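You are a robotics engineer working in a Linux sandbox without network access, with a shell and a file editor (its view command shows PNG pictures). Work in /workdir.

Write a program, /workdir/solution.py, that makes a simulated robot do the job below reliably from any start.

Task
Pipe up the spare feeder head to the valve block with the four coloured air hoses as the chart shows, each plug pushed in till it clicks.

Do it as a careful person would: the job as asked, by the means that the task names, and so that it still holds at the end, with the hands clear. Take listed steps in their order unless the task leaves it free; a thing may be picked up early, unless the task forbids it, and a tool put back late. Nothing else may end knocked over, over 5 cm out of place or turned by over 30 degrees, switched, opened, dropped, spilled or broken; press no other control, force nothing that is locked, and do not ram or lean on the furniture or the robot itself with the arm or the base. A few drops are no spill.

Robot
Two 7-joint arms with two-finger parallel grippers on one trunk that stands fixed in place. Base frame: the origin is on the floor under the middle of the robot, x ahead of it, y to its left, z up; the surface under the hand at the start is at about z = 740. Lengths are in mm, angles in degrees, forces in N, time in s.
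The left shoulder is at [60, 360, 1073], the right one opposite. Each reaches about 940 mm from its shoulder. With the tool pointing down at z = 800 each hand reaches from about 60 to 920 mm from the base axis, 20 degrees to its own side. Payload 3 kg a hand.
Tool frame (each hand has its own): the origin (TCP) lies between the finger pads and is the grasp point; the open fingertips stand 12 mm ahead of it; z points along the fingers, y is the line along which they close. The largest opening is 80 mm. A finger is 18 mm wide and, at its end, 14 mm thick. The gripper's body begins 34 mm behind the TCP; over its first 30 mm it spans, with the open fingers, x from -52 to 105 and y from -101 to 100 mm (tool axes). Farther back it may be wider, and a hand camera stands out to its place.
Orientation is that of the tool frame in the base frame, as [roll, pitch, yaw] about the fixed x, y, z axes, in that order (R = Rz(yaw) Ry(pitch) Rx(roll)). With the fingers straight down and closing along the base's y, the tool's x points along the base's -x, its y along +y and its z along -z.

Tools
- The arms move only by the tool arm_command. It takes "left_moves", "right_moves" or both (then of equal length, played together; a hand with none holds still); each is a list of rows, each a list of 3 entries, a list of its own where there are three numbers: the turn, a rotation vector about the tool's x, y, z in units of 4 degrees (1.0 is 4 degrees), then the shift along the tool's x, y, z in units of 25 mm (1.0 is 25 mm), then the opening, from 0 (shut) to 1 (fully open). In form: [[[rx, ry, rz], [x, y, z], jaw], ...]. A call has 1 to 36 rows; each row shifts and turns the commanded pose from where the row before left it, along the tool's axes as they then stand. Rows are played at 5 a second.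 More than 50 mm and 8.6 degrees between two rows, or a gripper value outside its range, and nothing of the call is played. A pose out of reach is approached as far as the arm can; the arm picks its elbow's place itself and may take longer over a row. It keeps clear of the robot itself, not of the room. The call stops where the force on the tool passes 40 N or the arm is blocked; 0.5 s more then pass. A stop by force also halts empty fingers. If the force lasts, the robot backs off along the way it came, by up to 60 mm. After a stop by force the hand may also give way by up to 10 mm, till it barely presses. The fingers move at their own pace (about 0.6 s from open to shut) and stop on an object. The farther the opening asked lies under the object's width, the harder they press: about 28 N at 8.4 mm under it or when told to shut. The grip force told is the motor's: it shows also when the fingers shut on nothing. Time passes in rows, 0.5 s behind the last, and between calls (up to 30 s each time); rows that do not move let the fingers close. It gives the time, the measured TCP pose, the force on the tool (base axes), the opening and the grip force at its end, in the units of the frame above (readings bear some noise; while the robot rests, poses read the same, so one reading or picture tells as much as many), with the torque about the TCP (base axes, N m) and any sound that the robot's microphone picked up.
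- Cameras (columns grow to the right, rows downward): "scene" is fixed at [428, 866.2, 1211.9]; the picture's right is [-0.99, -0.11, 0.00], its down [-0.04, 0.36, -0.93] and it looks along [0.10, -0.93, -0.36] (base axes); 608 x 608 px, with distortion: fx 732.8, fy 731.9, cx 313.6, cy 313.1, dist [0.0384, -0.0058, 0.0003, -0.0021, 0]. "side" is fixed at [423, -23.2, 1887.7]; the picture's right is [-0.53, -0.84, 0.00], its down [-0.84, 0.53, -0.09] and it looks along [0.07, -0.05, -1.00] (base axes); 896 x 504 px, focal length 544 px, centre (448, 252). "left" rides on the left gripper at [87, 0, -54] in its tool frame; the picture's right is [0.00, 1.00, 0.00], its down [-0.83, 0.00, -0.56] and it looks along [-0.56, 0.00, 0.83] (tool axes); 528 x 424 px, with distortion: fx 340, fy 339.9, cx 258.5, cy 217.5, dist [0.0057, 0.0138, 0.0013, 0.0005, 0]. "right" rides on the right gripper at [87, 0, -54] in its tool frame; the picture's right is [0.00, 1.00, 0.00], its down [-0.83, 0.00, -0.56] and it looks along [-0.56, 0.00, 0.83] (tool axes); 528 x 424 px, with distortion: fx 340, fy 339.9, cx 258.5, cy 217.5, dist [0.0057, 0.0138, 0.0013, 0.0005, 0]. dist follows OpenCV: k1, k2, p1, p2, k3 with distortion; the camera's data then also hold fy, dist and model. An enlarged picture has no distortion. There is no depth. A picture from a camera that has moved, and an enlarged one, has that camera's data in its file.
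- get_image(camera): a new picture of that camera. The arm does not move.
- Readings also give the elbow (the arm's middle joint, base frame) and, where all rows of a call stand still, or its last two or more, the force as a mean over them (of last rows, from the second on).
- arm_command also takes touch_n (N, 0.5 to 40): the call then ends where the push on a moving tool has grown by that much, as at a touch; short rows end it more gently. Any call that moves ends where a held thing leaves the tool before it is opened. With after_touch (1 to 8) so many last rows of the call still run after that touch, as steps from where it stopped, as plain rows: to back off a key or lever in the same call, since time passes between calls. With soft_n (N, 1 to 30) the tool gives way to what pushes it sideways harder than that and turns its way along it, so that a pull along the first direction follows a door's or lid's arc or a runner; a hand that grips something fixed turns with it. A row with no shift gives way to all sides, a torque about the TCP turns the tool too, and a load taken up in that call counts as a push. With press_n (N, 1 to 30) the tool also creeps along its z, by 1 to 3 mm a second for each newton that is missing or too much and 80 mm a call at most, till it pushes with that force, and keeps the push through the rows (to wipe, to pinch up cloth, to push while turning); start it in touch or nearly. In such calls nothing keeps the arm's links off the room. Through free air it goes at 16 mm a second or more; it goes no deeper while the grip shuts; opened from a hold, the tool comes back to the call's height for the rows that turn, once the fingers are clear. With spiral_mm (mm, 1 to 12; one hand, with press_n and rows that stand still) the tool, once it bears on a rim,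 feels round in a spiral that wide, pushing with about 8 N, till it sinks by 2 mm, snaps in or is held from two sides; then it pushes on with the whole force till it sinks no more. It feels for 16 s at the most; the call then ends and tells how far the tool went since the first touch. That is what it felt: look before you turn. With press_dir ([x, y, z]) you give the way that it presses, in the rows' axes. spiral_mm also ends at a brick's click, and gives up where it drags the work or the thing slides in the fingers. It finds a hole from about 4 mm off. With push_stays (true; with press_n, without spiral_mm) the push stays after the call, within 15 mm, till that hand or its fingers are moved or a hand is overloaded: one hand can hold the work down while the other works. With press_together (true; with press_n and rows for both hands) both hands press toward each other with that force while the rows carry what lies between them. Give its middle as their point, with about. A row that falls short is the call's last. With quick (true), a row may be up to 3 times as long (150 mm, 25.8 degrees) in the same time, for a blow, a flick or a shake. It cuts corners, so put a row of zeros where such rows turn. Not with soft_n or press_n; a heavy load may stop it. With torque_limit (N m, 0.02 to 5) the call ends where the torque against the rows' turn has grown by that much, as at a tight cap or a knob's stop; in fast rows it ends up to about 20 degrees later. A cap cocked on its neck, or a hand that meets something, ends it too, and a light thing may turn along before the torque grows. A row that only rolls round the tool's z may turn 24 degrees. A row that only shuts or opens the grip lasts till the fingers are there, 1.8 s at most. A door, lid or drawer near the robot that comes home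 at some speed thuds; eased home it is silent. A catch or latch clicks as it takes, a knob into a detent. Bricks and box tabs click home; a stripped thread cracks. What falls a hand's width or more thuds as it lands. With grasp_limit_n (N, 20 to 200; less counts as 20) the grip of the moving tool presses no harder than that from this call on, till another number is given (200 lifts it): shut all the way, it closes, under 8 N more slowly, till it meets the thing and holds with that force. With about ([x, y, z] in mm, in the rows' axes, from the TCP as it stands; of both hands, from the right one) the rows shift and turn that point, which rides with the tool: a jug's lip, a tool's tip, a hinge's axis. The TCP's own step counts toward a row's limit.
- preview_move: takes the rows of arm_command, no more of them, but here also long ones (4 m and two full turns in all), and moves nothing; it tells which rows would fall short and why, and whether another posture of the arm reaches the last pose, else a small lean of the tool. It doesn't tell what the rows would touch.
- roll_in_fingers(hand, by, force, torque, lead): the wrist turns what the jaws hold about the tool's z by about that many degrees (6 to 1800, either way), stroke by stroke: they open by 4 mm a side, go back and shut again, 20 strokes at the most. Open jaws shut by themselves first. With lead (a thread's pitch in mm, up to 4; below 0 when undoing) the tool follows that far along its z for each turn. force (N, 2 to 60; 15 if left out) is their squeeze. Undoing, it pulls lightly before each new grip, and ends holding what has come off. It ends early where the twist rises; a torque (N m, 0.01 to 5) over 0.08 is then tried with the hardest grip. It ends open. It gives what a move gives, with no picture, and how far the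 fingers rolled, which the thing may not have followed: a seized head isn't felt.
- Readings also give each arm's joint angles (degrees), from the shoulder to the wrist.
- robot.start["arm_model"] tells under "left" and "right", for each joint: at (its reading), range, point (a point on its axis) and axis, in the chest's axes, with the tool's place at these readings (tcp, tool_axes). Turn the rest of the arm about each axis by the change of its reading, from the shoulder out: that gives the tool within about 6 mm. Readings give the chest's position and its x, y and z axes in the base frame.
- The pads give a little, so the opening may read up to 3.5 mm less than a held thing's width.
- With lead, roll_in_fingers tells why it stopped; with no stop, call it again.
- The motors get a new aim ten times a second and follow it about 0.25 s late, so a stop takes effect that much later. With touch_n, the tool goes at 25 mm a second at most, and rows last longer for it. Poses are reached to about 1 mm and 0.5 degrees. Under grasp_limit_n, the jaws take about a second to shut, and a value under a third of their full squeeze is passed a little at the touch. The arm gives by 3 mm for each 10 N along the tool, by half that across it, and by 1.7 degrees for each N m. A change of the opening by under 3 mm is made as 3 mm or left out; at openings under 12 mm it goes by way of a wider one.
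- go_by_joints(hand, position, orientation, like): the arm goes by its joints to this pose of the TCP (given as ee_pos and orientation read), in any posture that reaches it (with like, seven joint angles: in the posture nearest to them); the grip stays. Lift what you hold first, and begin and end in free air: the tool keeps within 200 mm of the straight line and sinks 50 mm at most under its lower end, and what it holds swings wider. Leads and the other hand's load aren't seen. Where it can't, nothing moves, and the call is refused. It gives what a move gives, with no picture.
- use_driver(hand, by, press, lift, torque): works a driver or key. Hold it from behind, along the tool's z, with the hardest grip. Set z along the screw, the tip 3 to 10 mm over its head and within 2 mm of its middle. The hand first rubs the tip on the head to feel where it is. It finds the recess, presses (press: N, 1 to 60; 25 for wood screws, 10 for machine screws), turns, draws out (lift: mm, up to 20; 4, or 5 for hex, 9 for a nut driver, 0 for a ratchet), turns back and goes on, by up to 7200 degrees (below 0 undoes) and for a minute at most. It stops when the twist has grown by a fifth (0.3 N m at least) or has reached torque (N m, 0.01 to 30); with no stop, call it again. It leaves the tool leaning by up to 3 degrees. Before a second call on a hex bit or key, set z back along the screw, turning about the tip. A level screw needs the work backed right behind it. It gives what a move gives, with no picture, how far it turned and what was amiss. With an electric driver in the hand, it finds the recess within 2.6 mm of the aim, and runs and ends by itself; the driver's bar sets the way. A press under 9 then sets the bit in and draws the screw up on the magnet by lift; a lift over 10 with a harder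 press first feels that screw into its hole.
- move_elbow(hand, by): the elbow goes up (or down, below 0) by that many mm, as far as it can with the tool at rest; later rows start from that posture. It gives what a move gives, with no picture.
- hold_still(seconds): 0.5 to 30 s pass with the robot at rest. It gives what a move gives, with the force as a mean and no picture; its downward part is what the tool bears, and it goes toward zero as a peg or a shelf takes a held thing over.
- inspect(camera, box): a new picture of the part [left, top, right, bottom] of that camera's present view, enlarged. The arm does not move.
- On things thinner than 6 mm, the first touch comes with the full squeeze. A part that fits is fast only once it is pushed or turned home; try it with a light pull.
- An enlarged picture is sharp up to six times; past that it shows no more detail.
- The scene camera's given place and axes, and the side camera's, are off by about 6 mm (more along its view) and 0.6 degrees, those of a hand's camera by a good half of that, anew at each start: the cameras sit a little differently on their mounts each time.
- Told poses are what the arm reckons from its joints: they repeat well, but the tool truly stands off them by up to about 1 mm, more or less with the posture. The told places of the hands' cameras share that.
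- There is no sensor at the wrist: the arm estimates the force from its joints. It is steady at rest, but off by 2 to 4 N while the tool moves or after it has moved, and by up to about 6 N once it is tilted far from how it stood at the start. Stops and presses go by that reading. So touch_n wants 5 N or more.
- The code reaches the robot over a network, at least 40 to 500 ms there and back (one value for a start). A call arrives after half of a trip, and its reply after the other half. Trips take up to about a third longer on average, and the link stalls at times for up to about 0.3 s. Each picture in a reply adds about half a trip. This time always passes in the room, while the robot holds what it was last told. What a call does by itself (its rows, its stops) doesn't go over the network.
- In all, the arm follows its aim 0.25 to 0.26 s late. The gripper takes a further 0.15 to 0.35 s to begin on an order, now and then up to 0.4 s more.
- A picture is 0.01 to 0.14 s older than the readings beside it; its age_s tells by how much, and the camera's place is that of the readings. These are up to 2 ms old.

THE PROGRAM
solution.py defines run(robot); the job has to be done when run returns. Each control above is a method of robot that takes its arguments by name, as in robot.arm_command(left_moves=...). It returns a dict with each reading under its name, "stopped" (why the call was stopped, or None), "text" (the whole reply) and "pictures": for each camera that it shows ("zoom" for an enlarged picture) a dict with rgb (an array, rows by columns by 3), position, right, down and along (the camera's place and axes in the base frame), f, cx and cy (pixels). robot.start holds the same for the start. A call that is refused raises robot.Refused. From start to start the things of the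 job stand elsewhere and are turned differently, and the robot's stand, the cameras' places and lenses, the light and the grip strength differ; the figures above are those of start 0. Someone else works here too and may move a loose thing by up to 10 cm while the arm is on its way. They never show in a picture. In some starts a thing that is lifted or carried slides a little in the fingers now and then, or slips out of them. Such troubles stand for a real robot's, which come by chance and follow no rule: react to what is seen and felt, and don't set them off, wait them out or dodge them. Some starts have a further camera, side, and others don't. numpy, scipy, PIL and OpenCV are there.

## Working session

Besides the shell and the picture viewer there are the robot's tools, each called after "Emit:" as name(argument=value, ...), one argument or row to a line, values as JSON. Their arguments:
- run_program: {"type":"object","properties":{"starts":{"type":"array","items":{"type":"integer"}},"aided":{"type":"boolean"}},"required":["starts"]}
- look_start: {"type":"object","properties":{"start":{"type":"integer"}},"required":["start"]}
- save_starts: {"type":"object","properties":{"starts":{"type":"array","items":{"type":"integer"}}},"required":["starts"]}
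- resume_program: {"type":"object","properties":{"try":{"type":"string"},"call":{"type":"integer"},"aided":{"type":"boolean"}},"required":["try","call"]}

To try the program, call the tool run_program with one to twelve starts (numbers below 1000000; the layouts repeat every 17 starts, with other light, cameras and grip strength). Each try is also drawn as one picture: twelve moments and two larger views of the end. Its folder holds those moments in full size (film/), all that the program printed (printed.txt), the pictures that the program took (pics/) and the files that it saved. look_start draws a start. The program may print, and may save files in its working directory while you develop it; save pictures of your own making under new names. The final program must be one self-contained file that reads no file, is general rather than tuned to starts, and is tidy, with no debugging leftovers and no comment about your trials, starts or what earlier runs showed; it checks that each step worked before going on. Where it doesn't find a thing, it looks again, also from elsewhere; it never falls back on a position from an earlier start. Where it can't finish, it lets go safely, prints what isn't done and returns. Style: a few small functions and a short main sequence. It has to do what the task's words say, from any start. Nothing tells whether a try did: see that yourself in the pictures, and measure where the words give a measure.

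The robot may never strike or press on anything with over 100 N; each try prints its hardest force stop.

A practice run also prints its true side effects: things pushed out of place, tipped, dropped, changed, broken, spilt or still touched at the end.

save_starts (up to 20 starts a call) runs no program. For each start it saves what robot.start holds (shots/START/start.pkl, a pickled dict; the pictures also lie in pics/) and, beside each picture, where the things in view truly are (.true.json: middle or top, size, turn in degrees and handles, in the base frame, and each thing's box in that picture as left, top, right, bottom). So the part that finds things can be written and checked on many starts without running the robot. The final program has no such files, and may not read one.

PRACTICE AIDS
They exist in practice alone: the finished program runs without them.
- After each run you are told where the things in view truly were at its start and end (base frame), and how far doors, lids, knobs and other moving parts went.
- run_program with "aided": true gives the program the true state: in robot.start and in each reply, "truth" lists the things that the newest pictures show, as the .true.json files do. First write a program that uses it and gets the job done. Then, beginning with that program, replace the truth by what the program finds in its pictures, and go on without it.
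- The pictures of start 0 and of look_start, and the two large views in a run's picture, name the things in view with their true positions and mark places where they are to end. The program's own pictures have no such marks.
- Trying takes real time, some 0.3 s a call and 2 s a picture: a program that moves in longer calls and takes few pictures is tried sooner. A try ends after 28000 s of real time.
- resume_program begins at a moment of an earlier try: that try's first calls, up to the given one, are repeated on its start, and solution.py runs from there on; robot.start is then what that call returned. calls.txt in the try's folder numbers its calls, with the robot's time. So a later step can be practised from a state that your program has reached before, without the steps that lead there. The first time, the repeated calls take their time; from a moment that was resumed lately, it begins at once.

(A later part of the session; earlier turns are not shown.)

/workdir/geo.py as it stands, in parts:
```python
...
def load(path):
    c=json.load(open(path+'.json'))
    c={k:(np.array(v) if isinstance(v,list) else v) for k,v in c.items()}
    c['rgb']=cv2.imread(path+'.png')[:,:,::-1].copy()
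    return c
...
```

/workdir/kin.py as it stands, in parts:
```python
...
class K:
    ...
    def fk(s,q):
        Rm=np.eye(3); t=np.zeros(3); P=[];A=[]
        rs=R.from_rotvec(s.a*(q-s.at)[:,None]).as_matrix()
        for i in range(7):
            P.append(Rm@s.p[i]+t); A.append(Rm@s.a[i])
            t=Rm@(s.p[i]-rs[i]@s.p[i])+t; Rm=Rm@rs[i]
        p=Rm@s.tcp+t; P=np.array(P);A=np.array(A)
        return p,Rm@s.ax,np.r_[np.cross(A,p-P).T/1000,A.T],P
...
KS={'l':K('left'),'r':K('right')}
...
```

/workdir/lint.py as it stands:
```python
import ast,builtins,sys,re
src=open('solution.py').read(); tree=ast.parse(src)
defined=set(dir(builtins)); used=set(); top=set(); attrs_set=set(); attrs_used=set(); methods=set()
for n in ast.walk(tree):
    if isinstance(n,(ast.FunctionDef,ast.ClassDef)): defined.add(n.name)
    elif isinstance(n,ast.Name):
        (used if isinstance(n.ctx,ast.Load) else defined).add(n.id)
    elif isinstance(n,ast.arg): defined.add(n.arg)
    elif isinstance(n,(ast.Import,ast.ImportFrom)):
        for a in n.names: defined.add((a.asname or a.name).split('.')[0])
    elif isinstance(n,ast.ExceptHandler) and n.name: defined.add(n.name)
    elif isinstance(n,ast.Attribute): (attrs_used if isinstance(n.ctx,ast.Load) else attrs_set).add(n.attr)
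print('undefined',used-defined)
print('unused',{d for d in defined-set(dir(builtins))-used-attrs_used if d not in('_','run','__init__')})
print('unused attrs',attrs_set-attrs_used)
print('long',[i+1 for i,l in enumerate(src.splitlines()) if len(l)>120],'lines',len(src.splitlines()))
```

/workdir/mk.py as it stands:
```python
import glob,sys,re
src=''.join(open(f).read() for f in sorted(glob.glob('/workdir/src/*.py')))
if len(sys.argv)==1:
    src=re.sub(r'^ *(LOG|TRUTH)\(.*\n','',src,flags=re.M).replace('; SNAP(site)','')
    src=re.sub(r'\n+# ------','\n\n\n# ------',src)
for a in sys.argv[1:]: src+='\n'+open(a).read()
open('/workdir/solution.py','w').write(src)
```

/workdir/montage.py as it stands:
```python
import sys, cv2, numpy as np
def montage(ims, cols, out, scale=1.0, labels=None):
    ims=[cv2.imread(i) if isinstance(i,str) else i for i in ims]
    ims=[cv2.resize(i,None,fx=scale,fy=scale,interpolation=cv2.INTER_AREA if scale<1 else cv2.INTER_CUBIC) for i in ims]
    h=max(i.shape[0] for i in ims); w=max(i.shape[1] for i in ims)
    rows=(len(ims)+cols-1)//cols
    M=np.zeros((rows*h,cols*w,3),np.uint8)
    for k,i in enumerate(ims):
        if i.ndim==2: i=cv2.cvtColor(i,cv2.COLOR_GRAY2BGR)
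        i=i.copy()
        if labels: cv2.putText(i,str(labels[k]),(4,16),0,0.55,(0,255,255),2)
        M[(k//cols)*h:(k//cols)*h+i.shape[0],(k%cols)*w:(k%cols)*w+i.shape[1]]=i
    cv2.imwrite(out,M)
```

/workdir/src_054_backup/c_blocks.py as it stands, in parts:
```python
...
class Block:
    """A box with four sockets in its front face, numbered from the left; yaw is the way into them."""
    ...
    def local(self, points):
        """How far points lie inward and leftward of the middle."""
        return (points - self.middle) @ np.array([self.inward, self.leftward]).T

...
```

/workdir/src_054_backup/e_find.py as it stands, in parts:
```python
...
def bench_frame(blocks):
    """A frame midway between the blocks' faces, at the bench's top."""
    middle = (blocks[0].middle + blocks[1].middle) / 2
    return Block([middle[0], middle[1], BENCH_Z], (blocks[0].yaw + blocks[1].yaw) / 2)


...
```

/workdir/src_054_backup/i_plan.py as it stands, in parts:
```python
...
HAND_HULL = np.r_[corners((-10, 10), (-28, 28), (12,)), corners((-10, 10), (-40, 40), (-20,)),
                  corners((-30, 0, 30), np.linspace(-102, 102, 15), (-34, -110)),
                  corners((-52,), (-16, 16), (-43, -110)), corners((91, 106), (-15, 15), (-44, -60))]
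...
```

```bash
cd /workdir && cat > t61.py <<'EOF'
import sys
from kin import *
from dev import bench_frame,Block,HAND_HULL
np.set_printoptions(precision=0,suppress=True,linewidth=200)
out=[]
for f in sorted(glob.glob('runs/05[45]*/log.txt')):
    b=bench_frame([Block(*x) for x in pickle.load(open(f[:-7]+'cal.pkl','rb'))['blocks']])
    last={}
    for l in open(f):
        m=re.match(r'# (\d+) [\d.]+ (l|r) (\d+) (\{.*\})? ?(\[[-\d., ]+\]) (\[[-\d., ]+\]) F .*J (\[[-\d, ]+\])',l)
        if m:
            h=m.group(2); q=np.radians(eval(m.group(7)))
            if m.group(4) and 'like' in m.group(4):
                H=[];J=[]
                for t in np.linspace(0,1,21):
                    p,ax,_,P=KS[h].fk(last[h]+t*(q-last[h])); H.append(p+HAND_HULL@ax.T); J.append(P[3:])
                H=np.concatenate(H);J=np.concatenate(J); LH=np.c_[b.local(H),H[:,2]]; LJ=np.c_[b.local(J),J[:,2]]
                out.append((f[5:-8],m.group(1),h,'hand in',LH[LH[:,0].argmax()],'side',LH[abs(LH[:,1]).argmax()],'low',LH[:,2].min().round(),'joint side',LJ[abs(LJ[:,1]).argmax()]))
            last[h]=q
out.sort(key=lambda o:-o[4][0])
for o in out[:7]: print(*o)
print(); out.sort(key=lambda o:-abs(o[6][1]))
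for o in out[:5]: print(*o)
print(); out.sort(key=lambda o:-abs(o[10][1]))
for o in out[:5]: print(*o)
import json
for s in range(17):
    fs=glob.glob(f'runs/0*_start*/cal.pkl'); f=[x for x in fs if int(x.split('start')[1].split('/')[0])%17==s][-1]
    b=bench_frame([Block(*x) for x in pickle.load(open(f,'rb'))['blocks']])
    for g in glob.glob(f'shots/{s}/pics/*.true.json'):
        T=json.load(open(g)); T=T if isinstance(T,list) else T.get('things',T)
        c=[t for t in T if 'chart' in t['name']]
        if c: print(s,b.local(np.array(c[0]['centre'])),c[0].get('size'),end=' | '); break
EOF
python3 t61.py
```

```text
054_start518 276 r hand in [ 120.  -39. 1090.] side [-121. -320. 1157.] low 948.0 joint side [-485. -297. 1399.]
055_start314 275 r hand in [ 118.  -38. 1087.] side [ -69. -327. 1124.] low 952.0 joint side [-482. -300. 1399.]
055_start518 124 r hand in [  73. -349. 1064.] side [-234. -462. 1026.] low 891.0 joint side [-200. -415. 1126.]
055_start518 267 r hand in [  46. -290. 1094.] side [ -26. -457. 1186.] low 955.0 joint side [-257. -383. 1158.]
054_start524 26 l hand in [ 38. 151. 901.] side [ -24.  344. 1018.] low 877.0 joint side [-479.  321. 1399.]
055_start518 240 r hand in [  25. -287. 1095.] side [ -46. -462. 1177.] low 954.0 joint side [-301. -379. 1143.]
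054_start517 303 l hand in [   8.  232. 1077.] side [ -63.  349. 1032.] low 1000.0 joint side [-436.  437. 1390.]

055_start518 240 r hand in [  25. -287. 1095.] side [ -46. -462. 1177.] low 954.0 joint side [-301. -379. 1143.]
055_start518 124 r hand in [  73. -349. 1064.] side [-234. -462. 1026.] low 891.0 joint side [-200. -415. 1126.]
055_start518 267 r hand in [  46. -290. 1094.] side [ -26. -457. 1186.] low 955.0 joint side [-257. -383. 1158.]
054_start517 303 l hand in [   8.  232. 1077.] side [ -63.  349. 1032.] low 1000.0 joint side [-436.  437. 1390.]
054_start524 26 l hand in [ 38. 151. 901.] side [ -24.  344. 1018.] low 877.0 joint side [-479.  321. 1399.]

054_start516 185 r hand in [ -11. -222. 1105.] side [-123. -325. 1153.] low 952.0 joint side [-377. -533. 1343.]
054_start516 149 r hand in [ -18. -236. 1186.] side [ -50. -332. 1232.] low 1092.0 joint side [-400. -507. 1363.]
054_start517 396 l hand in [ -13.  229. 1154.] side [-123.  321. 1152.] low 1063.0 joint side [-422.  470. 1389.]
054_start524 359 l hand in [ -13.  235. 1192.] side [ -76.  329. 1168.] low 1091.0 joint side [-432.  453. 1360.]
054_start517 96 l hand in [ -11.  210. 1197.] side [ -87.  328. 1228.] low 1093.0 joint side [-435.  447. 1391.]
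1 [231. -93.] [420.0, 193.0, 345.0] | 2 [239.   4.] [420.0, 193.0, 345.0] | 3 [ 241. -113.] [420.0, 193.0, 345.0] | 5 [225. -48.] [420.0, 193.0, 345.0] | 6 [278. -99.] [420.0, 193.0, 345.0] | 7 [253. -39.] [420.0, 193.0, 345.0] | 8 [173.  16.] [420.0, 193.0, 345.0] | 9 [211.  71.] [420.0, 193.0, 345.0] | 10 [219.   6.] [420.0, 193.0, 345.0] | 11 [229.  57.] [420.0, 193.0, 345.0] | 12 [196. -86.] [420.0, 193.0, 345.0] | 14 [189. -63.] [420.0, 193.0, 345.0] | 15 [256.  28.] [420.0, 193.0, 345.0] | 16 [ 211. -118.] [420.0, 193.0, 345.0] | 
```

```bash
cd /workdir && cp src_054_backup/*.py src/ && python3 mk.py && python3 lint.py && cmp solution.py final_054.py && echo same && grep -n -i "LOG(\|TRUTH\|SNAP(\|open(\|pickle\|start [0-9]" solution.py
```

```text
undefined set()
unused set()
unused attrs set()
long [] lines 1050
same
98:        return np.log((self.rgb[..., 0] + 8) / (self.rgb[..., 2] + 8))
103:        return np.log(cv2.GaussianBlur(self.rgb, (0, 0), 1.0) + 15) @ weights
```

Emit:
run_program(
  starts=[600,601,602,603,604,605,606,607,608,609,610,611],
)

```text
start 600: the program ran to its end; ended at 431 s after 325 calls; force stops 0; side effects: none; picture: runs/056_start600/film.png
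truly, at the start (base frame, mm): red air hose middle [556.0, 34.0, 750.0]; red hose plug middle [675.0, 65.0, 747.0], turned -103.0 degrees; red hose plug middle [655.0, -23.0, 747.0], turned -103.0 degrees; blue air hose middle [599.0, 381.0, 743.0]; blue hose plug middle [718.0, 402.0, 747.0], turned -102.0 degrees; blue hose plug middle [699.0, 314.0, 747.0], turned -102.0 degrees; yellow air hose middle [451.0, -45.0, 743.0]; yellow hose plug middle [517.0, 57.0, 747.0], turned -54.0 degrees; yellow hose plug middle [569.0, -16.0, 747.0], turned -54.0 degrees; green air hose middle [479.0, -219.0, 743.0]; green hose plug middle [595.0, -187.0, 747.0], turned -96.0 degrees; green hose plug middle [585.0, -277.0, 747.0], turned -96.0 degrees
truly, at the end (base frame, mm): red air hose middle [609.0, 67.0, 772.0]; red hose plug middle [680.0, 222.0, 790.0], turned -85.0 degrees; red hose plug middle [699.0, -75.0, 790.0], turned -87.0 degrees; blue air hose middle [587.0, 66.0, 773.0]; blue hose plug middle [683.0, 176.0, 790.0], turned -87.0 degrees; blue hose plug middle [696.0, -29.0, 790.0], turned -87.0 degrees; yellow air hose middle [614.0, -24.0, 774.0]; yellow hose plug middle [686.0, 130.0, 790.0], turned -86.0 degrees; yellow hose plug middle [705.0, -167.0, 790.0], turned -87.0 degrees; green air hose middle [593.0, -24.0, 771.0]; green hose plug middle [689.0, 84.0, 790.0], turned -86.0 degrees; green hose plug middle [702.0, -121.0, 790.0], turned -86.0 degrees; hose chart middle [929.0, -5.0, 913.0], turned -73.0 degrees
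All eight plugs are clicked in.

start 601: the program ran to its end; ended at 473 s after 333 calls; force stops 0; side effects: none; picture: runs/056_start601/film.png
truly, at the start (base frame, mm): red air hose middle [365.0, -186.0, 743.0]; red hose plug middle [464.0, -117.0, 747.0], turned -77.0 degrees; red hose plug middle [484.0, -205.0, 747.0], turned -77.0 degrees; blue air hose middle [350.0, 428.0, 743.0]; blue hose plug middle [470.0, 416.0, 747.0], turned -117.0 degrees; blue hose plug middle [429.0, 337.0, 747.0], turned -117.0 degrees; yellow air hose middle [288.0, 150.0, 743.0]; yellow hose plug middle [404.0, 182.0, 747.0], turned -96.0 degrees; yellow hose plug middle [395.0, 93.0, 747.0], turned -96.0 degrees; green air hose middle [343.0, -309.0, 743.0]; green hose plug middle [462.0, -292.0, 747.0], turned -103.0 degrees; green hose plug middle [441.0, -379.0, 747.0], turned -103.0 degrees; hose chart middle [814.0, -71.0, 913.0], turned -92.0 degrees
truly, at the end (base frame, mm): red air hose middle [445.0, 69.0, 771.0]; red hose plug middle [523.0, 219.0, 790.0], turned -89.0 degrees; red hose plug middle [527.0, -79.0, 790.0], turned -90.0 degrees; blue air hose middle [423.0, 68.0, 771.0]; blue hose plug middle [524.0, 173.0, 790.0], turned -89.0 degrees; blue hose plug middle [526.0, -33.0, 790.0], turned -90.0 degrees; yellow air hose middle [445.0, -23.0, 773.0]; yellow hose plug middle [524.0, 127.0, 790.0], turned -88.0 degrees; yellow hose plug middle [528.0, -171.0, 790.0], turned -90.0 degrees; green air hose middle [424.0, -22.0, 770.0]; green hose plug middle [525.0, 81.0, 790.0], turned -89.0 degrees; green hose plug middle [527.0, -125.0, 790.0], turned -90.0 degrees
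All eight plugs are clicked in.

start 602: the program ran to its end; ended at 533 s after 379 calls; force stops 0; side effects: none; picture: runs/056_start602/film.png
truly, at the start (base frame, mm): red air hose middle [360.0, -181.0, 743.0]; red hose plug middle [454.0, -106.0, 747.0], turned -73.0 degrees; red hose plug middle [480.0, -192.0, 747.0], turned -73.0 degrees; blue air hose middle [516.0, 210.0, 743.0]; blue hose plug middle [608.0, 288.0, 747.0], turned -72.0 degrees; blue hose plug middle [637.0, 202.0, 747.0], turned -72.0 degrees; yellow air hose middle [400.0, 11.0, 743.0]; yellow hose plug middle [514.0, 51.0, 747.0], turned -93.0 degrees; yellow hose plug middle [510.0, -39.0, 747.0], turned -93.0 degrees; green air hose middle [390.0, -371.0, 743.0]; green hose plug middle [505.0, -332.0, 747.0], turned -93.0 degrees; green hose plug middle [500.0, -422.0, 747.0], turned -93.0 degrees; hose chart middle [807.0, -167.0, 913.0], turned -94.0 degrees
truly, at the end (base frame, mm): red air hose middle [466.0, -75.0, 773.0]; red hose plug middle [550.0, 72.0, 790.0], turned -91.0 degrees; red hose plug middle [542.0, -225.0, 790.0], turned -92.0 degrees; blue air hose middle [444.0, -76.0, 772.0]; blue hose plug middle [549.0, 26.0, 790.0], turned -91.0 degrees; blue hose plug middle [544.0, -179.0, 790.0], turned -92.0 degrees; yellow air hose middle [461.0, -166.0, 777.0]; yellow hose plug middle [548.0, -20.0, 790.0], turned -91.0 degrees; yellow hose plug middle [540.0, -317.0, 790.0], turned -93.0 degrees; green air hose middle [443.0, -165.0, 766.0]; green hose plug middle [547.0, -66.0, 790.0], turned -91.0 degrees; green hose plug middle [541.0, -271.0, 790.0], turned -92.0 degrees
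All eight plugs are clicked in.

start 603: the program ran to its end; ended at 452 s after 335 calls; force stops 0; side effects: none; picture: runs/056_start603/film.png
truly, at the start (base frame, mm): red air hose middle [398.0, -357.0, 743.0]; red hose plug middle [504.0, -302.0, 747.0], turned -83.0 degrees; red hose plug middle [515.0, -391.0, 747.0], turned -83.0 degrees; blue air hose middle [383.0, 120.0, 741.0]; blue hose plug middle [499.0, 152.0, 747.0], turned -96.0 degrees; blue hose plug middle [489.0, 63.0, 747.0], turned -96.0 degrees; yellow air hose middle [495.0, -86.0, 743.0]; yellow hose plug middle [616.0, -81.0, 747.0], turned -109.0 degrees; yellow hose plug middle [586.0, -166.0, 747.0], turned -109.0 degrees; green air hose middle [321.0, -483.0, 743.0]; green hose plug middle [422.0, -418.0, 747.0], turned -79.0 degrees; green hose plug middle [439.0, -506.0, 747.0], turned -79.0 degrees; hose chart middle [793.0, -217.0, 913.0], turned -102.0 degrees
truly, at the end (base frame, mm): red air hose middle [544.0, -128.0, 774.0]; red hose plug middle [657.0, -2.0, 790.0], turned -103.0 degrees; red hose plug middle [588.0, -292.0, 790.0], turned -104.0 degrees; blue air hose middle [523.0, -125.0, 770.0]; blue hose plug middle [646.0, -47.0, 790.0], turned -103.0 degrees; blue hose plug middle [599.0, -247.0, 790.0], turned -104.0 degrees; yellow air hose middle [523.0, -218.0, 772.0]; yellow hose plug middle [636.0, -91.0, 790.0], turned -103.0 degrees; yellow hose plug middle [567.0, -381.0, 790.0], turned -104.0 degrees; green air hose middle [502.0, -212.0, 772.0]; green hose plug middle [625.0, -136.0, 790.0], turned -103.0 degrees; green hose plug middle [578.0, -337.0, 790.0], turned -103.0 degrees; hose chart middle [793.0, -217.0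, 913.0], turned -102.0 degrees
All eight plugs are clicked in.

start 604: the program ran to its end; ended at 449 s after 329 calls; force stops 0; side effects: none; picture: runs/056_start604/film.png
truly, at the start (base frame, mm): red air hose middle [622.0, -47.0, 743.0]; red hose plug middle [742.0, -49.0, 747.0], turned -113.0 degrees; red hose plug middle [708.0, -132.0, 747.0], turned -113.0 degrees; blue air hose middle [536.0, 282.0, 743.0]; blue hose plug middle [637.0, 348.0, 747.0], turned -79.0 degrees; blue hose plug middle [654.0, 259.0, 747.0], turned -79.0 degrees; yellow air hose middle [474.0, 166.0, 743.0]; yellow hose plug middle [591.0, 197.0, 747.0], turned -97.0 degrees; yellow hose plug middle [580.0, 108.0, 747.0], turned -97.0 degrees; green air hose middle [693.0, -398.0, 743.0]; green hose plug middle [781.0, -316.0, 747.0], turned -69.0 degrees; green hose plug middle [813.0, -400.0, 747.0], turned -69.0 degrees; hose chart middle [943.0, 146.0, 913.0], turned -90.0 degrees
truly, at the end (base frame, mm): red air hose middle [651.0, 69.0, 772.0]; red hose plug middle [705.0, 229.0, 790.0], turned -80.0 degrees; red hose plug middle [756.0, -64.0, 790.0], turned -81.0 degrees; blue air hose middle [631.0, 65.0, 769.0]; blue hose plug middle [713.0, 184.0, 790.0], turned -80.0 degrees; blue hose plug middle [748.0, -19.0, 790.0], turned -81.0 degrees; yellow air hose middle [666.0, -22.0, 774.0]; yellow hose plug middle [721.0, 139.0, 790.0], turned -80.0 degrees; yellow hose plug middle [772.0, -155.0, 790.0], turned -81.0 degrees; green air hose middle [645.0, -25.0, 771.0]; green hose plug middle [729.0, 93.0, 790.0], turned -80.0 degrees; green hose plug middle [764.0, -109.0, 790.0], turned -80.0 degrees; hose chart middle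 [943.0, 146.0, 913.0], turned -90.0 degrees
All eight plugs are clicked in.

start 605: the program ran to its end; ended at 510 s after 323 calls; force stops 0; side effects: none; picture: runs/056_start605/film.png
truly, at the start (base frame, mm): red air hose middle [499.0, -4.0, 743.0]; red hose plug middle [619.0, -7.0, 747.0], turned -113.0 degrees; red hose plug middle [584.0, -90.0, 747.0], turned -113.0 degrees; blue air hose middle [605.0, 423.0, 743.0]; blue hose plug middle [720.0, 389.0, 747.0], turned -129.0 degrees; blue hose plug middle [664.0, 318.0, 747.0], turned -129.0 degrees; yellow air hose middle [427.0, 31.0, 745.0]; yellow hose plug middle [542.0, 66.0, 747.0], turned -95.0 degrees; yellow hose plug middle [536.0, -22.0, 748.0], turned -96.0 degrees; green air hose middle [354.0, -309.0, 741.0]; green hose plug middle [467.0, -269.0, 747.0], turned -93.0 degrees; green hose plug middle [463.0, -358.0, 747.0], turned -92.0 degrees; hose chart middle [892.0, -43.0, 913.0], turned -84.0 degrees
truly, at the end (base frame, mm): red air hose middle [587.0, 18.0, 771.0]; red hose plug middle [678.0, 161.0, 790.0], turned -94.0 degrees; red hose plug middle [657.0, -136.0, 790.0], turned -95.0 degrees; blue air hose middle [566.0, 18.0, 772.0]; blue hose plug middle [675.0, 115.0, 790.0], turned -94.0 degrees; blue hose plug middle [661.0, -90.0, 790.0], turned -94.0 degrees; yellow air hose middle [580.0, -74.0, 773.0]; yellow hose plug middle [672.0, 69.0, 790.0], turned -93.0 degrees; yellow hose plug middle [651.0, -228.0, 790.0], turned -95.0 degrees; green air hose middle [560.0, -71.0, 770.0]; green hose plug middle [669.0, 23.0, 790.0], turned -94.0 degrees; green hose plug middle [654.0, -182.0, 790.0], turned -94.0 degrees
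All eight plugs are clicked in.

start 606: the program ran to its end; ended at 547 s after 359 calls; force stops 0; side effects: none; picture: runs/056_start606/film.png
truly, at the start (base frame, mm): red air hose middle [478.0, -177.0, 743.0]; red hose plug middle [597.0, -191.0, 747.0], turned -119.0 degrees; red hose plug middle [554.0, -270.0, 747.0], turned -119.0 degrees; blue air hose middle [462.0, 273.0, 743.0]; blue hose plug middle [571.0, 324.0, 747.0], turned -86.0 degrees; blue hose plug middle [576.0, 235.0, 747.0], turned -86.0 degrees; yellow air hose middle [367.0, 61.0, 742.0]; yellow hose plug middle [479.0, 104.0, 747.0], turned -91.0 degrees; yellow hose plug middle [478.0, 15.0, 747.0], turned -91.0 degrees; green air hose middle [334.0, -266.0, 742.0]; green hose plug middle [451.0, -238.0, 747.0], turned -98.0 degrees; green hose plug middle [438.0, -326.0, 747.0], turned -98.0 degrees
truly, at the end (base frame, mm): red air hose middle [559.0, 8.0, 772.0]; red hose plug middle [651.0, 150.0, 790.0], turned -94.0 degrees; red hose plug middle [627.0, -147.0, 790.0], turned -95.0 degrees; blue air hose middle [537.0, 9.0, 772.0]; blue hose plug middle [648.0, 104.0, 790.0], turned -95.0 degrees; blue hose plug middle [630.0, -101.0, 790.0], turned -95.0 degrees; yellow air hose middle [550.0, -84.0, 773.0]; yellow hose plug middle [644.0, 58.0, 790.0], turned -94.0 degrees; yellow hose plug middle [619.0, -238.0, 790.0], turned -96.0 degrees; green air hose middle [530.0, -81.0, 770.0]; green hose plug middle [640.0, 12.0, 790.0], turned -94.0 degrees; green hose plug middle [623.0, -193.0, 790.0], turned -95.0 degrees; hose chart middle [877.0, -8.0, 913.0], turned -93.0 degrees
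All eight plugs are clicked in.

start 607: the program ran to its end; ended at 459 s after 320 calls; force stops 0; side effects: none; picture: runs/056_start607/film.png
truly, at the start (base frame, mm): red air hose middle [502.0, -175.0, 743.0]; red hose plug middle [571.0, -76.0, 747.0], turned -57.0 degrees; red hose plug middle [620.0, -152.0, 747.0], turned -57.0 degrees; blue air hose middle [362.0, 334.0, 743.0]; blue hose plug middle [474.0, 378.0, 747.0], turned -90.0 degrees; blue hose plug middle [474.0, 288.0, 747.0], turned -90.0 degrees; yellow air hose middle [480.0, 146.0, 743.0]; yellow hose plug middle [587.0, 203.0, 747.0], turned -83.0 degrees; yellow hose plug middle [597.0, 114.0, 747.0], turned -83.0 degrees; green air hose middle [594.0, -385.0, 743.0]; green hose plug middle [648.0, -278.0, 747.0], turned -49.0 degrees; green hose plug middle [707.0, -345.0, 747.0], turned -49.0 degrees; hose chart middle [885.0, -2.0, 913.0], turned -67.0 degrees
truly, at the end (base frame, mm): red air hose middle [575.0, 56.0, 774.0]; red hose plug middle [618.0, 220.0, 790.0], turned -75.0 degrees; red hose plug middle [690.0, -68.0, 790.0], turned -76.0 degrees; blue air hose middle [555.0, 50.0, 771.0]; blue hose plug middle [629.0, 176.0, 790.0], turned -76.0 degrees; blue hose plug middle [678.0, -24.0, 790.0], turned -76.0 degrees; yellow air hose middle [598.0, -33.0, 772.0]; yellow hose plug middle [640.0, 131.0, 790.0], turned -75.0 degrees; yellow hose plug middle [712.0, -158.0, 790.0], turned -76.0 degrees; green air hose middle [577.0, -37.0, 769.0]; green hose plug middle [651.0, 87.0, 790.0], turned -76.0 degrees; green hose plug middle [701.0, -113.0, 790.0], turned -76.0 degrees; hose chart middle [885.0, -2.0, 913.0], turned -67.0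 degrees
All eight plugs are clicked in.

start 608: the program ran to its end; ended at 523 s after 337 calls; force stops 0; side effects: none; picture: runs/056_start608/film.png
truly, at the start (base frame, mm): red air hose middle [642.0, -79.0, 743.0]; red hose plug middle [744.0, -14.0, 747.0], turned -79.0 degrees; red hose plug middle [760.0, -102.0, 747.0], turned -79.0 degrees; blue air hose middle [432.0, 360.0, 743.0]; blue hose plug middle [553.0, 358.0, 747.0], turned -113.0 degrees; blue hose plug middle [518.0, 275.0, 747.0], turned -113.0 degrees; yellow air hose middle [520.0, 7.0, 743.0]; yellow hose plug middle [604.0, 94.0, 747.0], turned -66.0 degrees; yellow hose plug middle [641.0, 12.0, 747.0], turned -66.0 degrees; green air hose middle [587.0, -229.0, 743.0]; green hose plug middle [706.0, -212.0, 747.0], turned -104.0 degrees; green hose plug middle [685.0, -299.0, 747.0], turned -104.0 degrees
truly, at the end (base frame, mm): red air hose middle [673.0, 47.0, 770.0]; red hose plug middle [725.0, 208.0, 790.0], turned -78.0 degrees; red hose plug middle [780.0, -84.0, 790.0], turned -81.0 degrees; blue air hose middle [652.0, 42.0, 770.0]; blue hose plug middle [733.0, 163.0, 790.0], turned -79.0 degrees; blue hose plug middle [771.0, -39.0, 790.0], turned -80.0 degrees; yellow air hose middle [689.0, -44.0, 772.0]; yellow hose plug middle [742.0, 118.0, 790.0], turned -78.0 degrees; yellow hose plug middle [797.0, -174.0, 790.0], turned -80.0 degrees; green air hose middle [669.0, -46.0, 769.0]; green hose plug middle [750.0, 73.0, 790.0], turned -79.0 degrees; green hose plug middle [788.0, -129.0, 790.0], turned -80.0 degrees
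All eight plugs are clicked in.

start 609: the program ran to its end; ended at 507 s after 384 calls; force stops 0; side effects: none; picture: runs/056_start609/film.png
truly, at the start (base frame, mm): red air hose middle [395.0, 2.0, 743.0]; red hose plug middle [481.0, 86.0, 747.0], turned -68.0 degrees; red hose plug middle [515.0, 2.0, 747.0], turned -68.0 degrees; blue air hose middle [448.0, 289.0, 743.0]; blue hose plug middle [495.0, 400.0, 747.0], turned -45.0 degrees; blue hose plug middle [559.0, 337.0, 747.0], turned -45.0 degrees; yellow air hose middle [385.0, 153.0, 744.0]; yellow hose plug middle [445.0, 257.0, 748.0], turned -52.0 degrees; yellow hose plug middle [501.0, 187.0, 747.0], turned -51.0 degrees; green air hose middle [393.0, -233.0, 743.0]; green hose plug middle [478.0, -147.0, 747.0], turned -66.0 degrees; green hose plug middle [514.0, -230.0, 747.0], turned -66.0 degrees; hose chart middle [777.0, 49.0, 913.0], turned -84.0 degrees
truly, at the end (base frame, mm): red air hose middle [490.0, 132.0, 771.0]; red hose plug middle [557.0, 288.0, 790.0], turned -84.0 degrees; red hose plug middle [584.0, -8.0, 790.0], turned -86.0 degrees; blue air hose middle [470.0, 129.0, 767.0]; blue hose plug middle [561.0, 242.0, 790.0], turned -84.0 degrees; blue hose plug middle [580.0, 37.0, 790.0], turned -85.0 degrees; yellow air hose middle [497.0, 40.0, 776.0]; yellow hose plug middle [565.0, 196.0, 790.0], turned -84.0 degrees; yellow hose plug middle [592.0, -100.0, 790.0], turned -86.0 degrees; green air hose middle [476.0, 40.0, 775.0]; green hose plug middle [569.0, 151.0, 790.0], turned -85.0 degrees; green hose plug middle [588.0, -55.0, 790.0], turned -85.0 degrees; hose chart middle [777.0, 49.0, 913.0], turned -84.0 degrees
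All eight plugs are clicked in.

start 610: the program ran to its end; ended at 495 s after 331 calls; force stops 0; side effects: none; picture: runs/056_start610/film.png
truly, at the start (base frame, mm): red air hose middle [473.0, -77.0, 743.0]; red hose plug middle [593.0, -63.0, 747.0], turned -105.0 degrees; red hose plug middle [570.0, -150.0, 747.0], turned -105.0 degrees; blue air hose middle [467.0, 279.0, 743.0]; blue hose plug middle [553.0, 363.0, 747.0], turned -67.0 degrees; blue hose plug middle [588.0, 280.0, 747.0], turned -67.0 degrees; yellow air hose middle [354.0, -9.0, 740.0]; yellow hose plug middle [457.0, 54.0, 747.0], turned -79.0 degrees; yellow hose plug middle [471.0, -34.0, 748.0], turned -80.0 degrees; green air hose middle [629.0, -305.0, 743.0]; green hose plug middle [750.0, -296.0, 747.0], turned -108.0 degrees; green hose plug middle [722.0, -382.0, 747.0], turned -108.0 degrees; hose chart middle [903.0, 118.0, 913.0], turned -79.0 degrees
truly, at the end (base frame, mm): red air hose middle [561.0, 58.0, 773.0]; red hose plug middle [607.0, 221.0, 790.0], turned -76.0 degrees; red hose plug middle [674.0, -69.0, 790.0], turned -78.0 degrees; blue air hose middle [542.0, 53.0, 770.0]; blue hose plug middle [617.0, 177.0, 790.0], turned -77.0 degrees; blue hose plug middle [664.0, -24.0, 790.0], turned -77.0 degrees; yellow air hose middle [582.0, -32.0, 774.0]; yellow hose plug middle [628.0, 132.0, 790.0], turned -76.0 degrees; yellow hose plug middle [695.0, -158.0, 790.0], turned -77.0 degrees; green air hose middle [561.0, -36.0, 772.0]; green hose plug middle [638.0, 87.0, 790.0], turned -77.0 degrees; green hose plug middle [685.0, -114.0, 790.0], turned -77.0 degrees
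All eight plugs are clicked in.

start 611: the program ran to its end; ended at 482 s after 336 calls; force stops 0; side effects: none; picture: runs/056_start611/film.png
truly, at the start (base frame, mm): red air hose middle [540.0, 20.0, 743.0]; red hose plug middle [660.0, 8.0, 747.0], turned -118.0 degrees; red hose plug middle [618.0, -72.0, 747.0], turned -118.0 degrees; blue air hose middle [601.0, 272.0, 743.0]; blue hose plug middle [672.0, 369.0, 747.0], turned -58.0 degrees; blue hose plug middle [719.0, 292.0, 747.0], turned -58.0 degrees; yellow air hose middle [410.0, 52.0, 744.0]; yellow hose plug middle [489.0, 142.0, 747.0], turned -63.0 degrees; yellow hose plug middle [531.0, 61.0, 748.0], turned -64.0 degrees; green air hose middle [419.0, -296.0, 743.0]; green hose plug middle [504.0, -211.0, 747.0], turned -67.0 degrees; green hose plug middle [539.0, -294.0, 747.0], turned -67.0 degrees; hose chart middle [870.0, -116.0, 913.0], turned -91.0 degrees
truly, at the end (base frame, mm): red air hose middle [583.0, 72.0, 771.0]; red hose plug middle [675.0, 214.0, 790.0], turned -94.0 degrees; red hose plug middle [652.0, -83.0, 790.0], turned -95.0 degrees; blue air hose middle [563.0, 72.0, 768.0]; blue hose plug middle [672.0, 168.0, 790.0], turned -94.0 degrees; blue hose plug middle [656.0, -37.0, 790.0], turned -95.0 degrees; yellow air hose middle [575.0, -20.0, 773.0]; yellow hose plug middle [668.0, 122.0, 790.0], turned -94.0 degrees; yellow hose plug middle [645.0, -175.0, 790.0], turned -95.0 degrees; green air hose middle [555.0, -19.0, 771.0]; green hose plug middle [664.0, 76.0, 790.0], turned -94.0 degrees; green hose plug middle [648.0, -129.0, 790.0], turned -93.0 degrees; hose chart middle [870.0, -116.0, 913.0], turned -91.0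 degrees
All eight plugs are clicked in.
```

Emit:
run_program(
  starts=[612,613,614,615,616],
)

```text
start 612: the program ran to its end; ended at 651 s after 400 calls; force stops 0; side effects: none; picture: runs/057_start612/film.png
truly, at the start (base frame, mm): red air hose middle [479.0, -89.0, 743.0]; red hose plug middle [600.0, -83.0, 747.0], turned -109.0 degrees; red hose plug middle [570.0, -168.0, 747.0], turned -109.0 degrees; blue air hose middle [529.0, 296.0, 743.0]; blue hose plug middle [636.0, 241.0, 747.0], turned -139.0 degrees; blue hose plug middle [567.0, 182.0, 747.0], turned -139.0 degrees; yellow air hose middle [460.0, 48.0, 743.0]; yellow hose plug middle [579.0, 62.0, 747.0], turned -105.0 degrees; yellow hose plug middle [556.0, -25.0, 747.0], turned -105.0 degrees; green air hose middle [392.0, -397.0, 743.0]; green hose plug middle [495.0, -333.0, 747.0], turned -80.0 degrees; green hose plug middle [510.0, -422.0, 747.0], turned -80.0 degrees; hose chart middle [866.0, -222.0, 913.0], turned -117.0 degrees
truly, at the end (base frame, mm): red air hose middle [585.0, 6.0, 772.0]; red hose plug middle [694.0, 135.0, 790.0], turned -101.0 degrees; red hose plug middle [633.0, -157.0, 790.0], turned -103.0 degrees; blue air hose middle [564.0, 9.0, 769.0]; blue hose plug middle [684.0, 90.0, 790.0], turned -102.0 degrees; blue hose plug middle [642.0, -112.0, 790.0], turned -102.0 degrees; yellow air hose middle [565.0, -85.0, 774.0]; yellow hose plug middle [675.0, 44.0, 790.0], turned -101.0 degrees; yellow hose plug middle [614.0, -247.0, 790.0], turned -102.0 degrees; green air hose middle [544.0, -80.0, 772.0]; green hose plug middle [666.0, -1.0, 790.0], turned -101.0 degrees; green hose plug middle [624.0, -202.0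, 790.0], turned -101.0 degrees; hose chart middle [866.0, -222.0, 913.0], turned -117.0 degrees
All eight plugs are clicked in.

start 613: the program ran to its end; ended at 432 s after 302 calls; force stops 0; side effects: none; picture: runs/057_start613/film.png
truly, at the start (base frame, mm): red air hose middle [378.0, -35.0, 743.0]; red hose plug middle [497.0, -47.0, 747.0], turned -118.0 degrees; red hose plug middle [455.0, -127.0, 747.0], turned -118.0 degrees; blue air hose middle [288.0, 437.0, 743.0]; blue hose plug middle [408.0, 424.0, 747.0], turned -118.0 degrees; blue hose plug middle [365.0, 345.0, 747.0], turned -118.0 degrees; yellow air hose middle [305.0, 257.0, 743.0]; yellow hose plug middle [425.0, 250.0, 747.0], turned -115.0 degrees; yellow hose plug middle [387.0, 168.0, 747.0], turned -115.0 degrees; green air hose middle [382.0, -312.0, 743.0]; green hose plug middle [451.0, -214.0, 747.0], turned -57.0 degrees; green hose plug middle [500.0, -289.0, 747.0], turned -57.0 degrees; hose chart middle [802.0, 13.0, 913.0], turned -97.0 degrees
truly, at the end (base frame, mm): red air hose middle [475.0, 138.0, 771.0]; red hose plug middle [549.0, 290.0, 790.0], turned -87.0 degrees; red hose plug middle [562.0, -7.0, 790.0], turned -88.0 degrees; blue air hose middle [454.0, 136.0, 768.0]; blue hose plug middle [551.0, 244.0, 790.0], turned -87.0 degrees; blue hose plug middle [560.0, 39.0, 790.0], turned -88.0 degrees; yellow air hose middle [479.0, 46.0, 773.0]; yellow hose plug middle [553.0, 198.0, 790.0], turned -87.0 degrees; yellow hose plug middle [566.0, -99.0, 790.0], turned -88.0 degrees; green air hose middle [457.0, 46.0, 771.0]; green hose plug middle [555.0, 152.0, 790.0], turned -87.0 degrees; green hose plug middle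 [564.0, -53.0, 790.0], turned -88.0 degrees; hose chart middle [802.0, 13.0, 913.0], turned -97.0 degrees
All eight plugs are clicked in.

start 614: the program ran to its end; ended at 638 s after 356 calls; force stops 0; side effects: none; picture: runs/057_start614/film.png
truly, at the start (base frame, mm): red air hose middle [479.0, 154.0, 743.0]; red hose plug middle [595.0, 184.0, 747.0], turned -98.0 degrees; red hose plug middle [585.0, 95.0, 747.0], turned -97.0 degrees; blue air hose middle [448.0, 527.0, 743.0]; blue hose plug middle [569.0, 527.0, 747.0], turned -112.0 degrees; blue hose plug middle [535.0, 444.0, 747.0], turned -112.0 degrees; yellow air hose middle [367.0, 209.0, 744.0]; yellow hose plug middle [474.0, 280.0, 747.0], turned -75.0 degrees; yellow hose plug middle [483.0, 171.0, 748.0], turned -85.0 degrees; green air hose middle [542.0, -97.0, 743.0]; green hose plug middle [659.0, -72.0, 747.0], turned -100.0 degrees; green hose plug middle [644.0, -161.0, 747.0], turned -100.0 degrees; hose chart middle [869.0, 212.0, 913.0], turned -83.0 degrees
truly, at the end (base frame, mm): red air hose middle [538.0, 188.0, 772.0]; red hose plug middle [587.0, 350.0, 790.0], turned -78.0 degrees; red hose plug middle [646.0, 58.0, 790.0], turned -79.0 degrees; blue air hose middle [516.0, 183.0, 772.0]; blue hose plug middle [596.0, 305.0, 790.0], turned -79.0 degrees; blue hose plug middle [637.0, 103.0, 790.0], turned -79.0 degrees; yellow air hose middle [555.0, 98.0, 774.0]; yellow hose plug middle [605.0, 260.0, 790.0], turned -78.0 degrees; yellow hose plug middle [664.0, -32.0, 790.0], turned -79.0 degrees; green air hose middle [534.0, 95.0, 770.0]; green hose plug middle [614.0, 215.0, 790.0], turned -78.0 degrees; green hose plug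 middle [655.0, 13.0, 790.0], turned -79.0 degrees
All eight plugs are clicked in.

start 615: the program ran to its end; ended at 512 s after 326 calls; force stops 0; side effects: none; picture: runs/057_start615/film.png
truly, at the start (base frame, mm): red air hose middle [475.0, -28.0, 743.0]; red hose plug middle [595.0, -27.0, 747.0], turned -111.0 degrees; red hose plug middle [562.0, -110.0, 747.0], turned -111.0 degrees; blue air hose middle [313.0, 415.0, 741.0]; blue hose plug middle [433.0, 413.0, 747.0], turned -112.0 degrees; blue hose plug middle [399.0, 331.0, 747.0], turned -112.0 degrees; yellow air hose middle [486.0, 221.0, 743.0]; yellow hose plug middle [568.0, 309.0, 747.0], turned -65.0 degrees; yellow hose plug middle [606.0, 228.0, 747.0], turned -65.0 degrees; green air hose middle [584.0, -181.0, 743.0]; green hose plug middle [698.0, -145.0, 747.0], turned -94.0 degrees; green hose plug middle [692.0, -234.0, 747.0], turned -94.0 degrees
truly, at the end (base frame, mm): red air hose middle [559.0, 147.0, 774.0]; red hose plug middle [619.0, 306.0, 790.0], turned -81.0 degrees; red hose plug middle [661.0, 11.0, 790.0], turned -82.0 degrees; blue air hose middle [539.0, 143.0, 772.0]; blue hose plug middle [626.0, 261.0, 790.0], turned -82.0 degrees; blue hose plug middle [655.0, 57.0, 790.0], turned -82.0 degrees; yellow air hose middle [573.0, 56.0, 772.0]; yellow hose plug middle [632.0, 215.0, 790.0], turned -81.0 degrees; yellow hose plug middle [674.0, -80.0, 790.0], turned -83.0 degrees; green air hose middle [552.0, 54.0, 769.0]; green hose plug middle [639.0, 170.0, 790.0], turned -82.0 degrees; green hose plug middle [668.0, -34.0, 790.0], turned -82.0 degrees; hose chart middle [910.0, 37.0, 913.0], turned -94.0 degrees
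All eight plugs are clicked in.

start 616: the program ran to its end; ended at 568 s after 338 calls; force stops 0; side effects: none; picture: runs/057_start616/film.png
truly, at the start (base frame, mm): red air hose middle [544.0, -75.0, 743.0]; red hose plug middle [664.0, -65.0, 747.0], turned -107.0 degrees; red hose plug middle [638.0, -151.0, 747.0], turned -107.0 degrees; blue air hose middle [499.0, 405.0, 741.0]; blue hose plug middle [617.0, 381.0, 747.0], turned -123.0 degrees; blue hose plug middle [569.0, 306.0, 747.0], turned -123.0 degrees; yellow air hose middle [492.0, 139.0, 743.0]; yellow hose plug middle [611.0, 124.0, 747.0], turned -119.0 degrees; yellow hose plug middle [568.0, 45.0, 747.0], turned -119.0 degrees; green air hose middle [396.0, -285.0, 743.0]; green hose plug middle [516.0, -279.0, 747.0], turned -109.0 degrees; green hose plug middle [487.0, -364.0, 747.0], turned -109.0 degrees; hose chart middle [946.0, -97.0, 913.0], turned -109.0 degrees
truly, at the end (base frame, mm): red air hose middle [629.0, 58.0, 771.0]; red hose plug middle [742.0, 183.0, 790.0], turned -103.0 degrees; red hose plug middle [671.0, -106.0, 790.0], turned -104.0 degrees; blue air hose middle [607.0, 62.0, 770.0]; blue hose plug middle [731.0, 139.0, 790.0], turned -104.0 degrees; blue hose plug middle [682.0, -61.0, 790.0], turned -104.0 degrees; yellow air hose middle [605.0, -31.0, 773.0]; yellow hose plug middle [720.0, 94.0, 790.0], turned -103.0 degrees; yellow hose plug middle [648.0, -195.0, 790.0], turned -105.0 degrees; green air hose middle [586.0, -25.0, 769.0]; green hose plug middle [709.0, 49.0, 790.0], turned -104.0 degrees; green hose plug middle [659.0, -150.0, 790.0], turned -105.0 degrees
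All eight plugs are clicked in.
```

View /workdir/runs/056_start609/film.png

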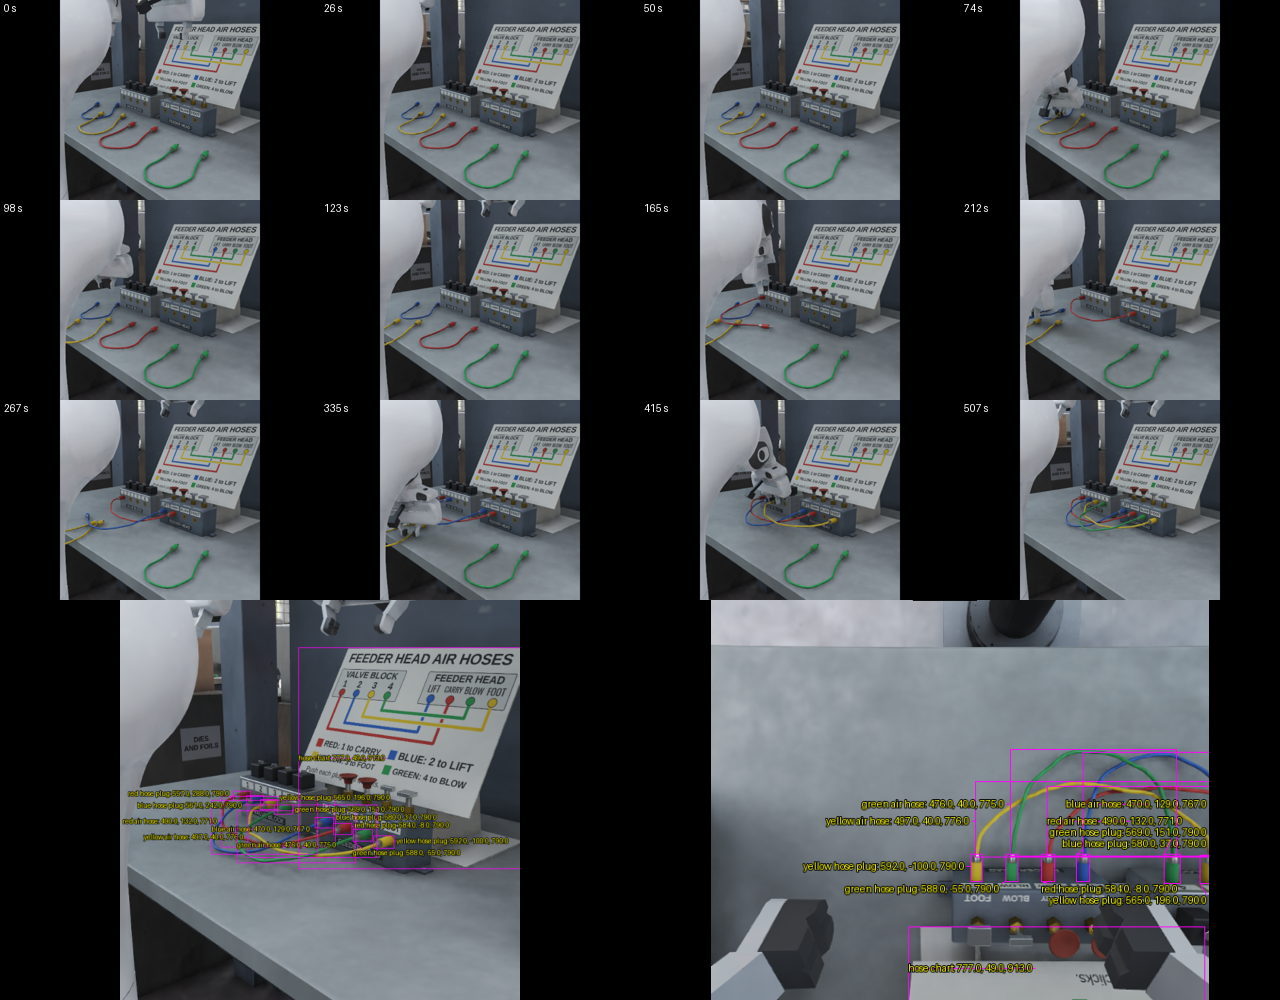

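```bash
cd /workdir && cmp solution.py final_054.py && python3 lint.py && grep -n "print(\|#" solution.py | grep -v -- "-----" && tail -14 solution.py && head -5 runs/056_start609/calls.txt && grep -c -i "snap" runs/05[67]_*/calls.txt; grep -il "thud" runs/05[67]_*/*.txt
```

```text
undefined set()
unused set()
unused attrs set()
long [] lines 1050
24:BLOCKS_HALF, BESIDE_BLOCKS = 262, 40    # the blocks' half width with their feet; free depth beside them
1034:                print("Giving up:", trouble)
1046:        print("No hose is piped:", trouble)
1050:    print(f"Not clicked in: {missing}." if missing else "All eight plugs are clicked in.")
                end.misses += 1


def run(robot):
    arms = [Arm(robot, hand) for hand in HANDS]
    try:
        blocks = measure_blocks(arms, find_blocks(arms))
        site = Site(arms, blocks, read_chart(arms, bench_frame(blocks)))
    except Trouble as trouble:
        print("No hose is piped:", trouble)
        return
    pipe_up(site)
    missing = ", ".join(end.name for end in site.left_to_do())
    print(f"Not clicked in: {missing}." if missing else "All eight plugs are clicked in.")
1 0.1 s preview_move
2 1.7 s arm_command
3 1.7 s get_image
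4 1.9 s preview_move
5 3.4 s arm_command
runs/056_start600/calls.txt:0
runs/056_start601/calls.txt:0
runs/056_start602/calls.txt:0
runs/056_start603/calls.txt:0
runs/056_start604/calls.txt:0
runs/056_start605/calls.txt:0
runs/056_start606/calls.txt:0
runs/056_start607/calls.txt:0
runs/056_start608/calls.txt:0
runs/056_start609/calls.txt:0
runs/056_start610/calls.txt:0
runs/056_start611/calls.txt:0
runs/057_start612/calls.txt:0
runs/057_start613/calls.txt:0
runs/057_start614/calls.txt:0
runs/057_start615/calls.txt:0
runs/057_start616/calls.txt:0
```

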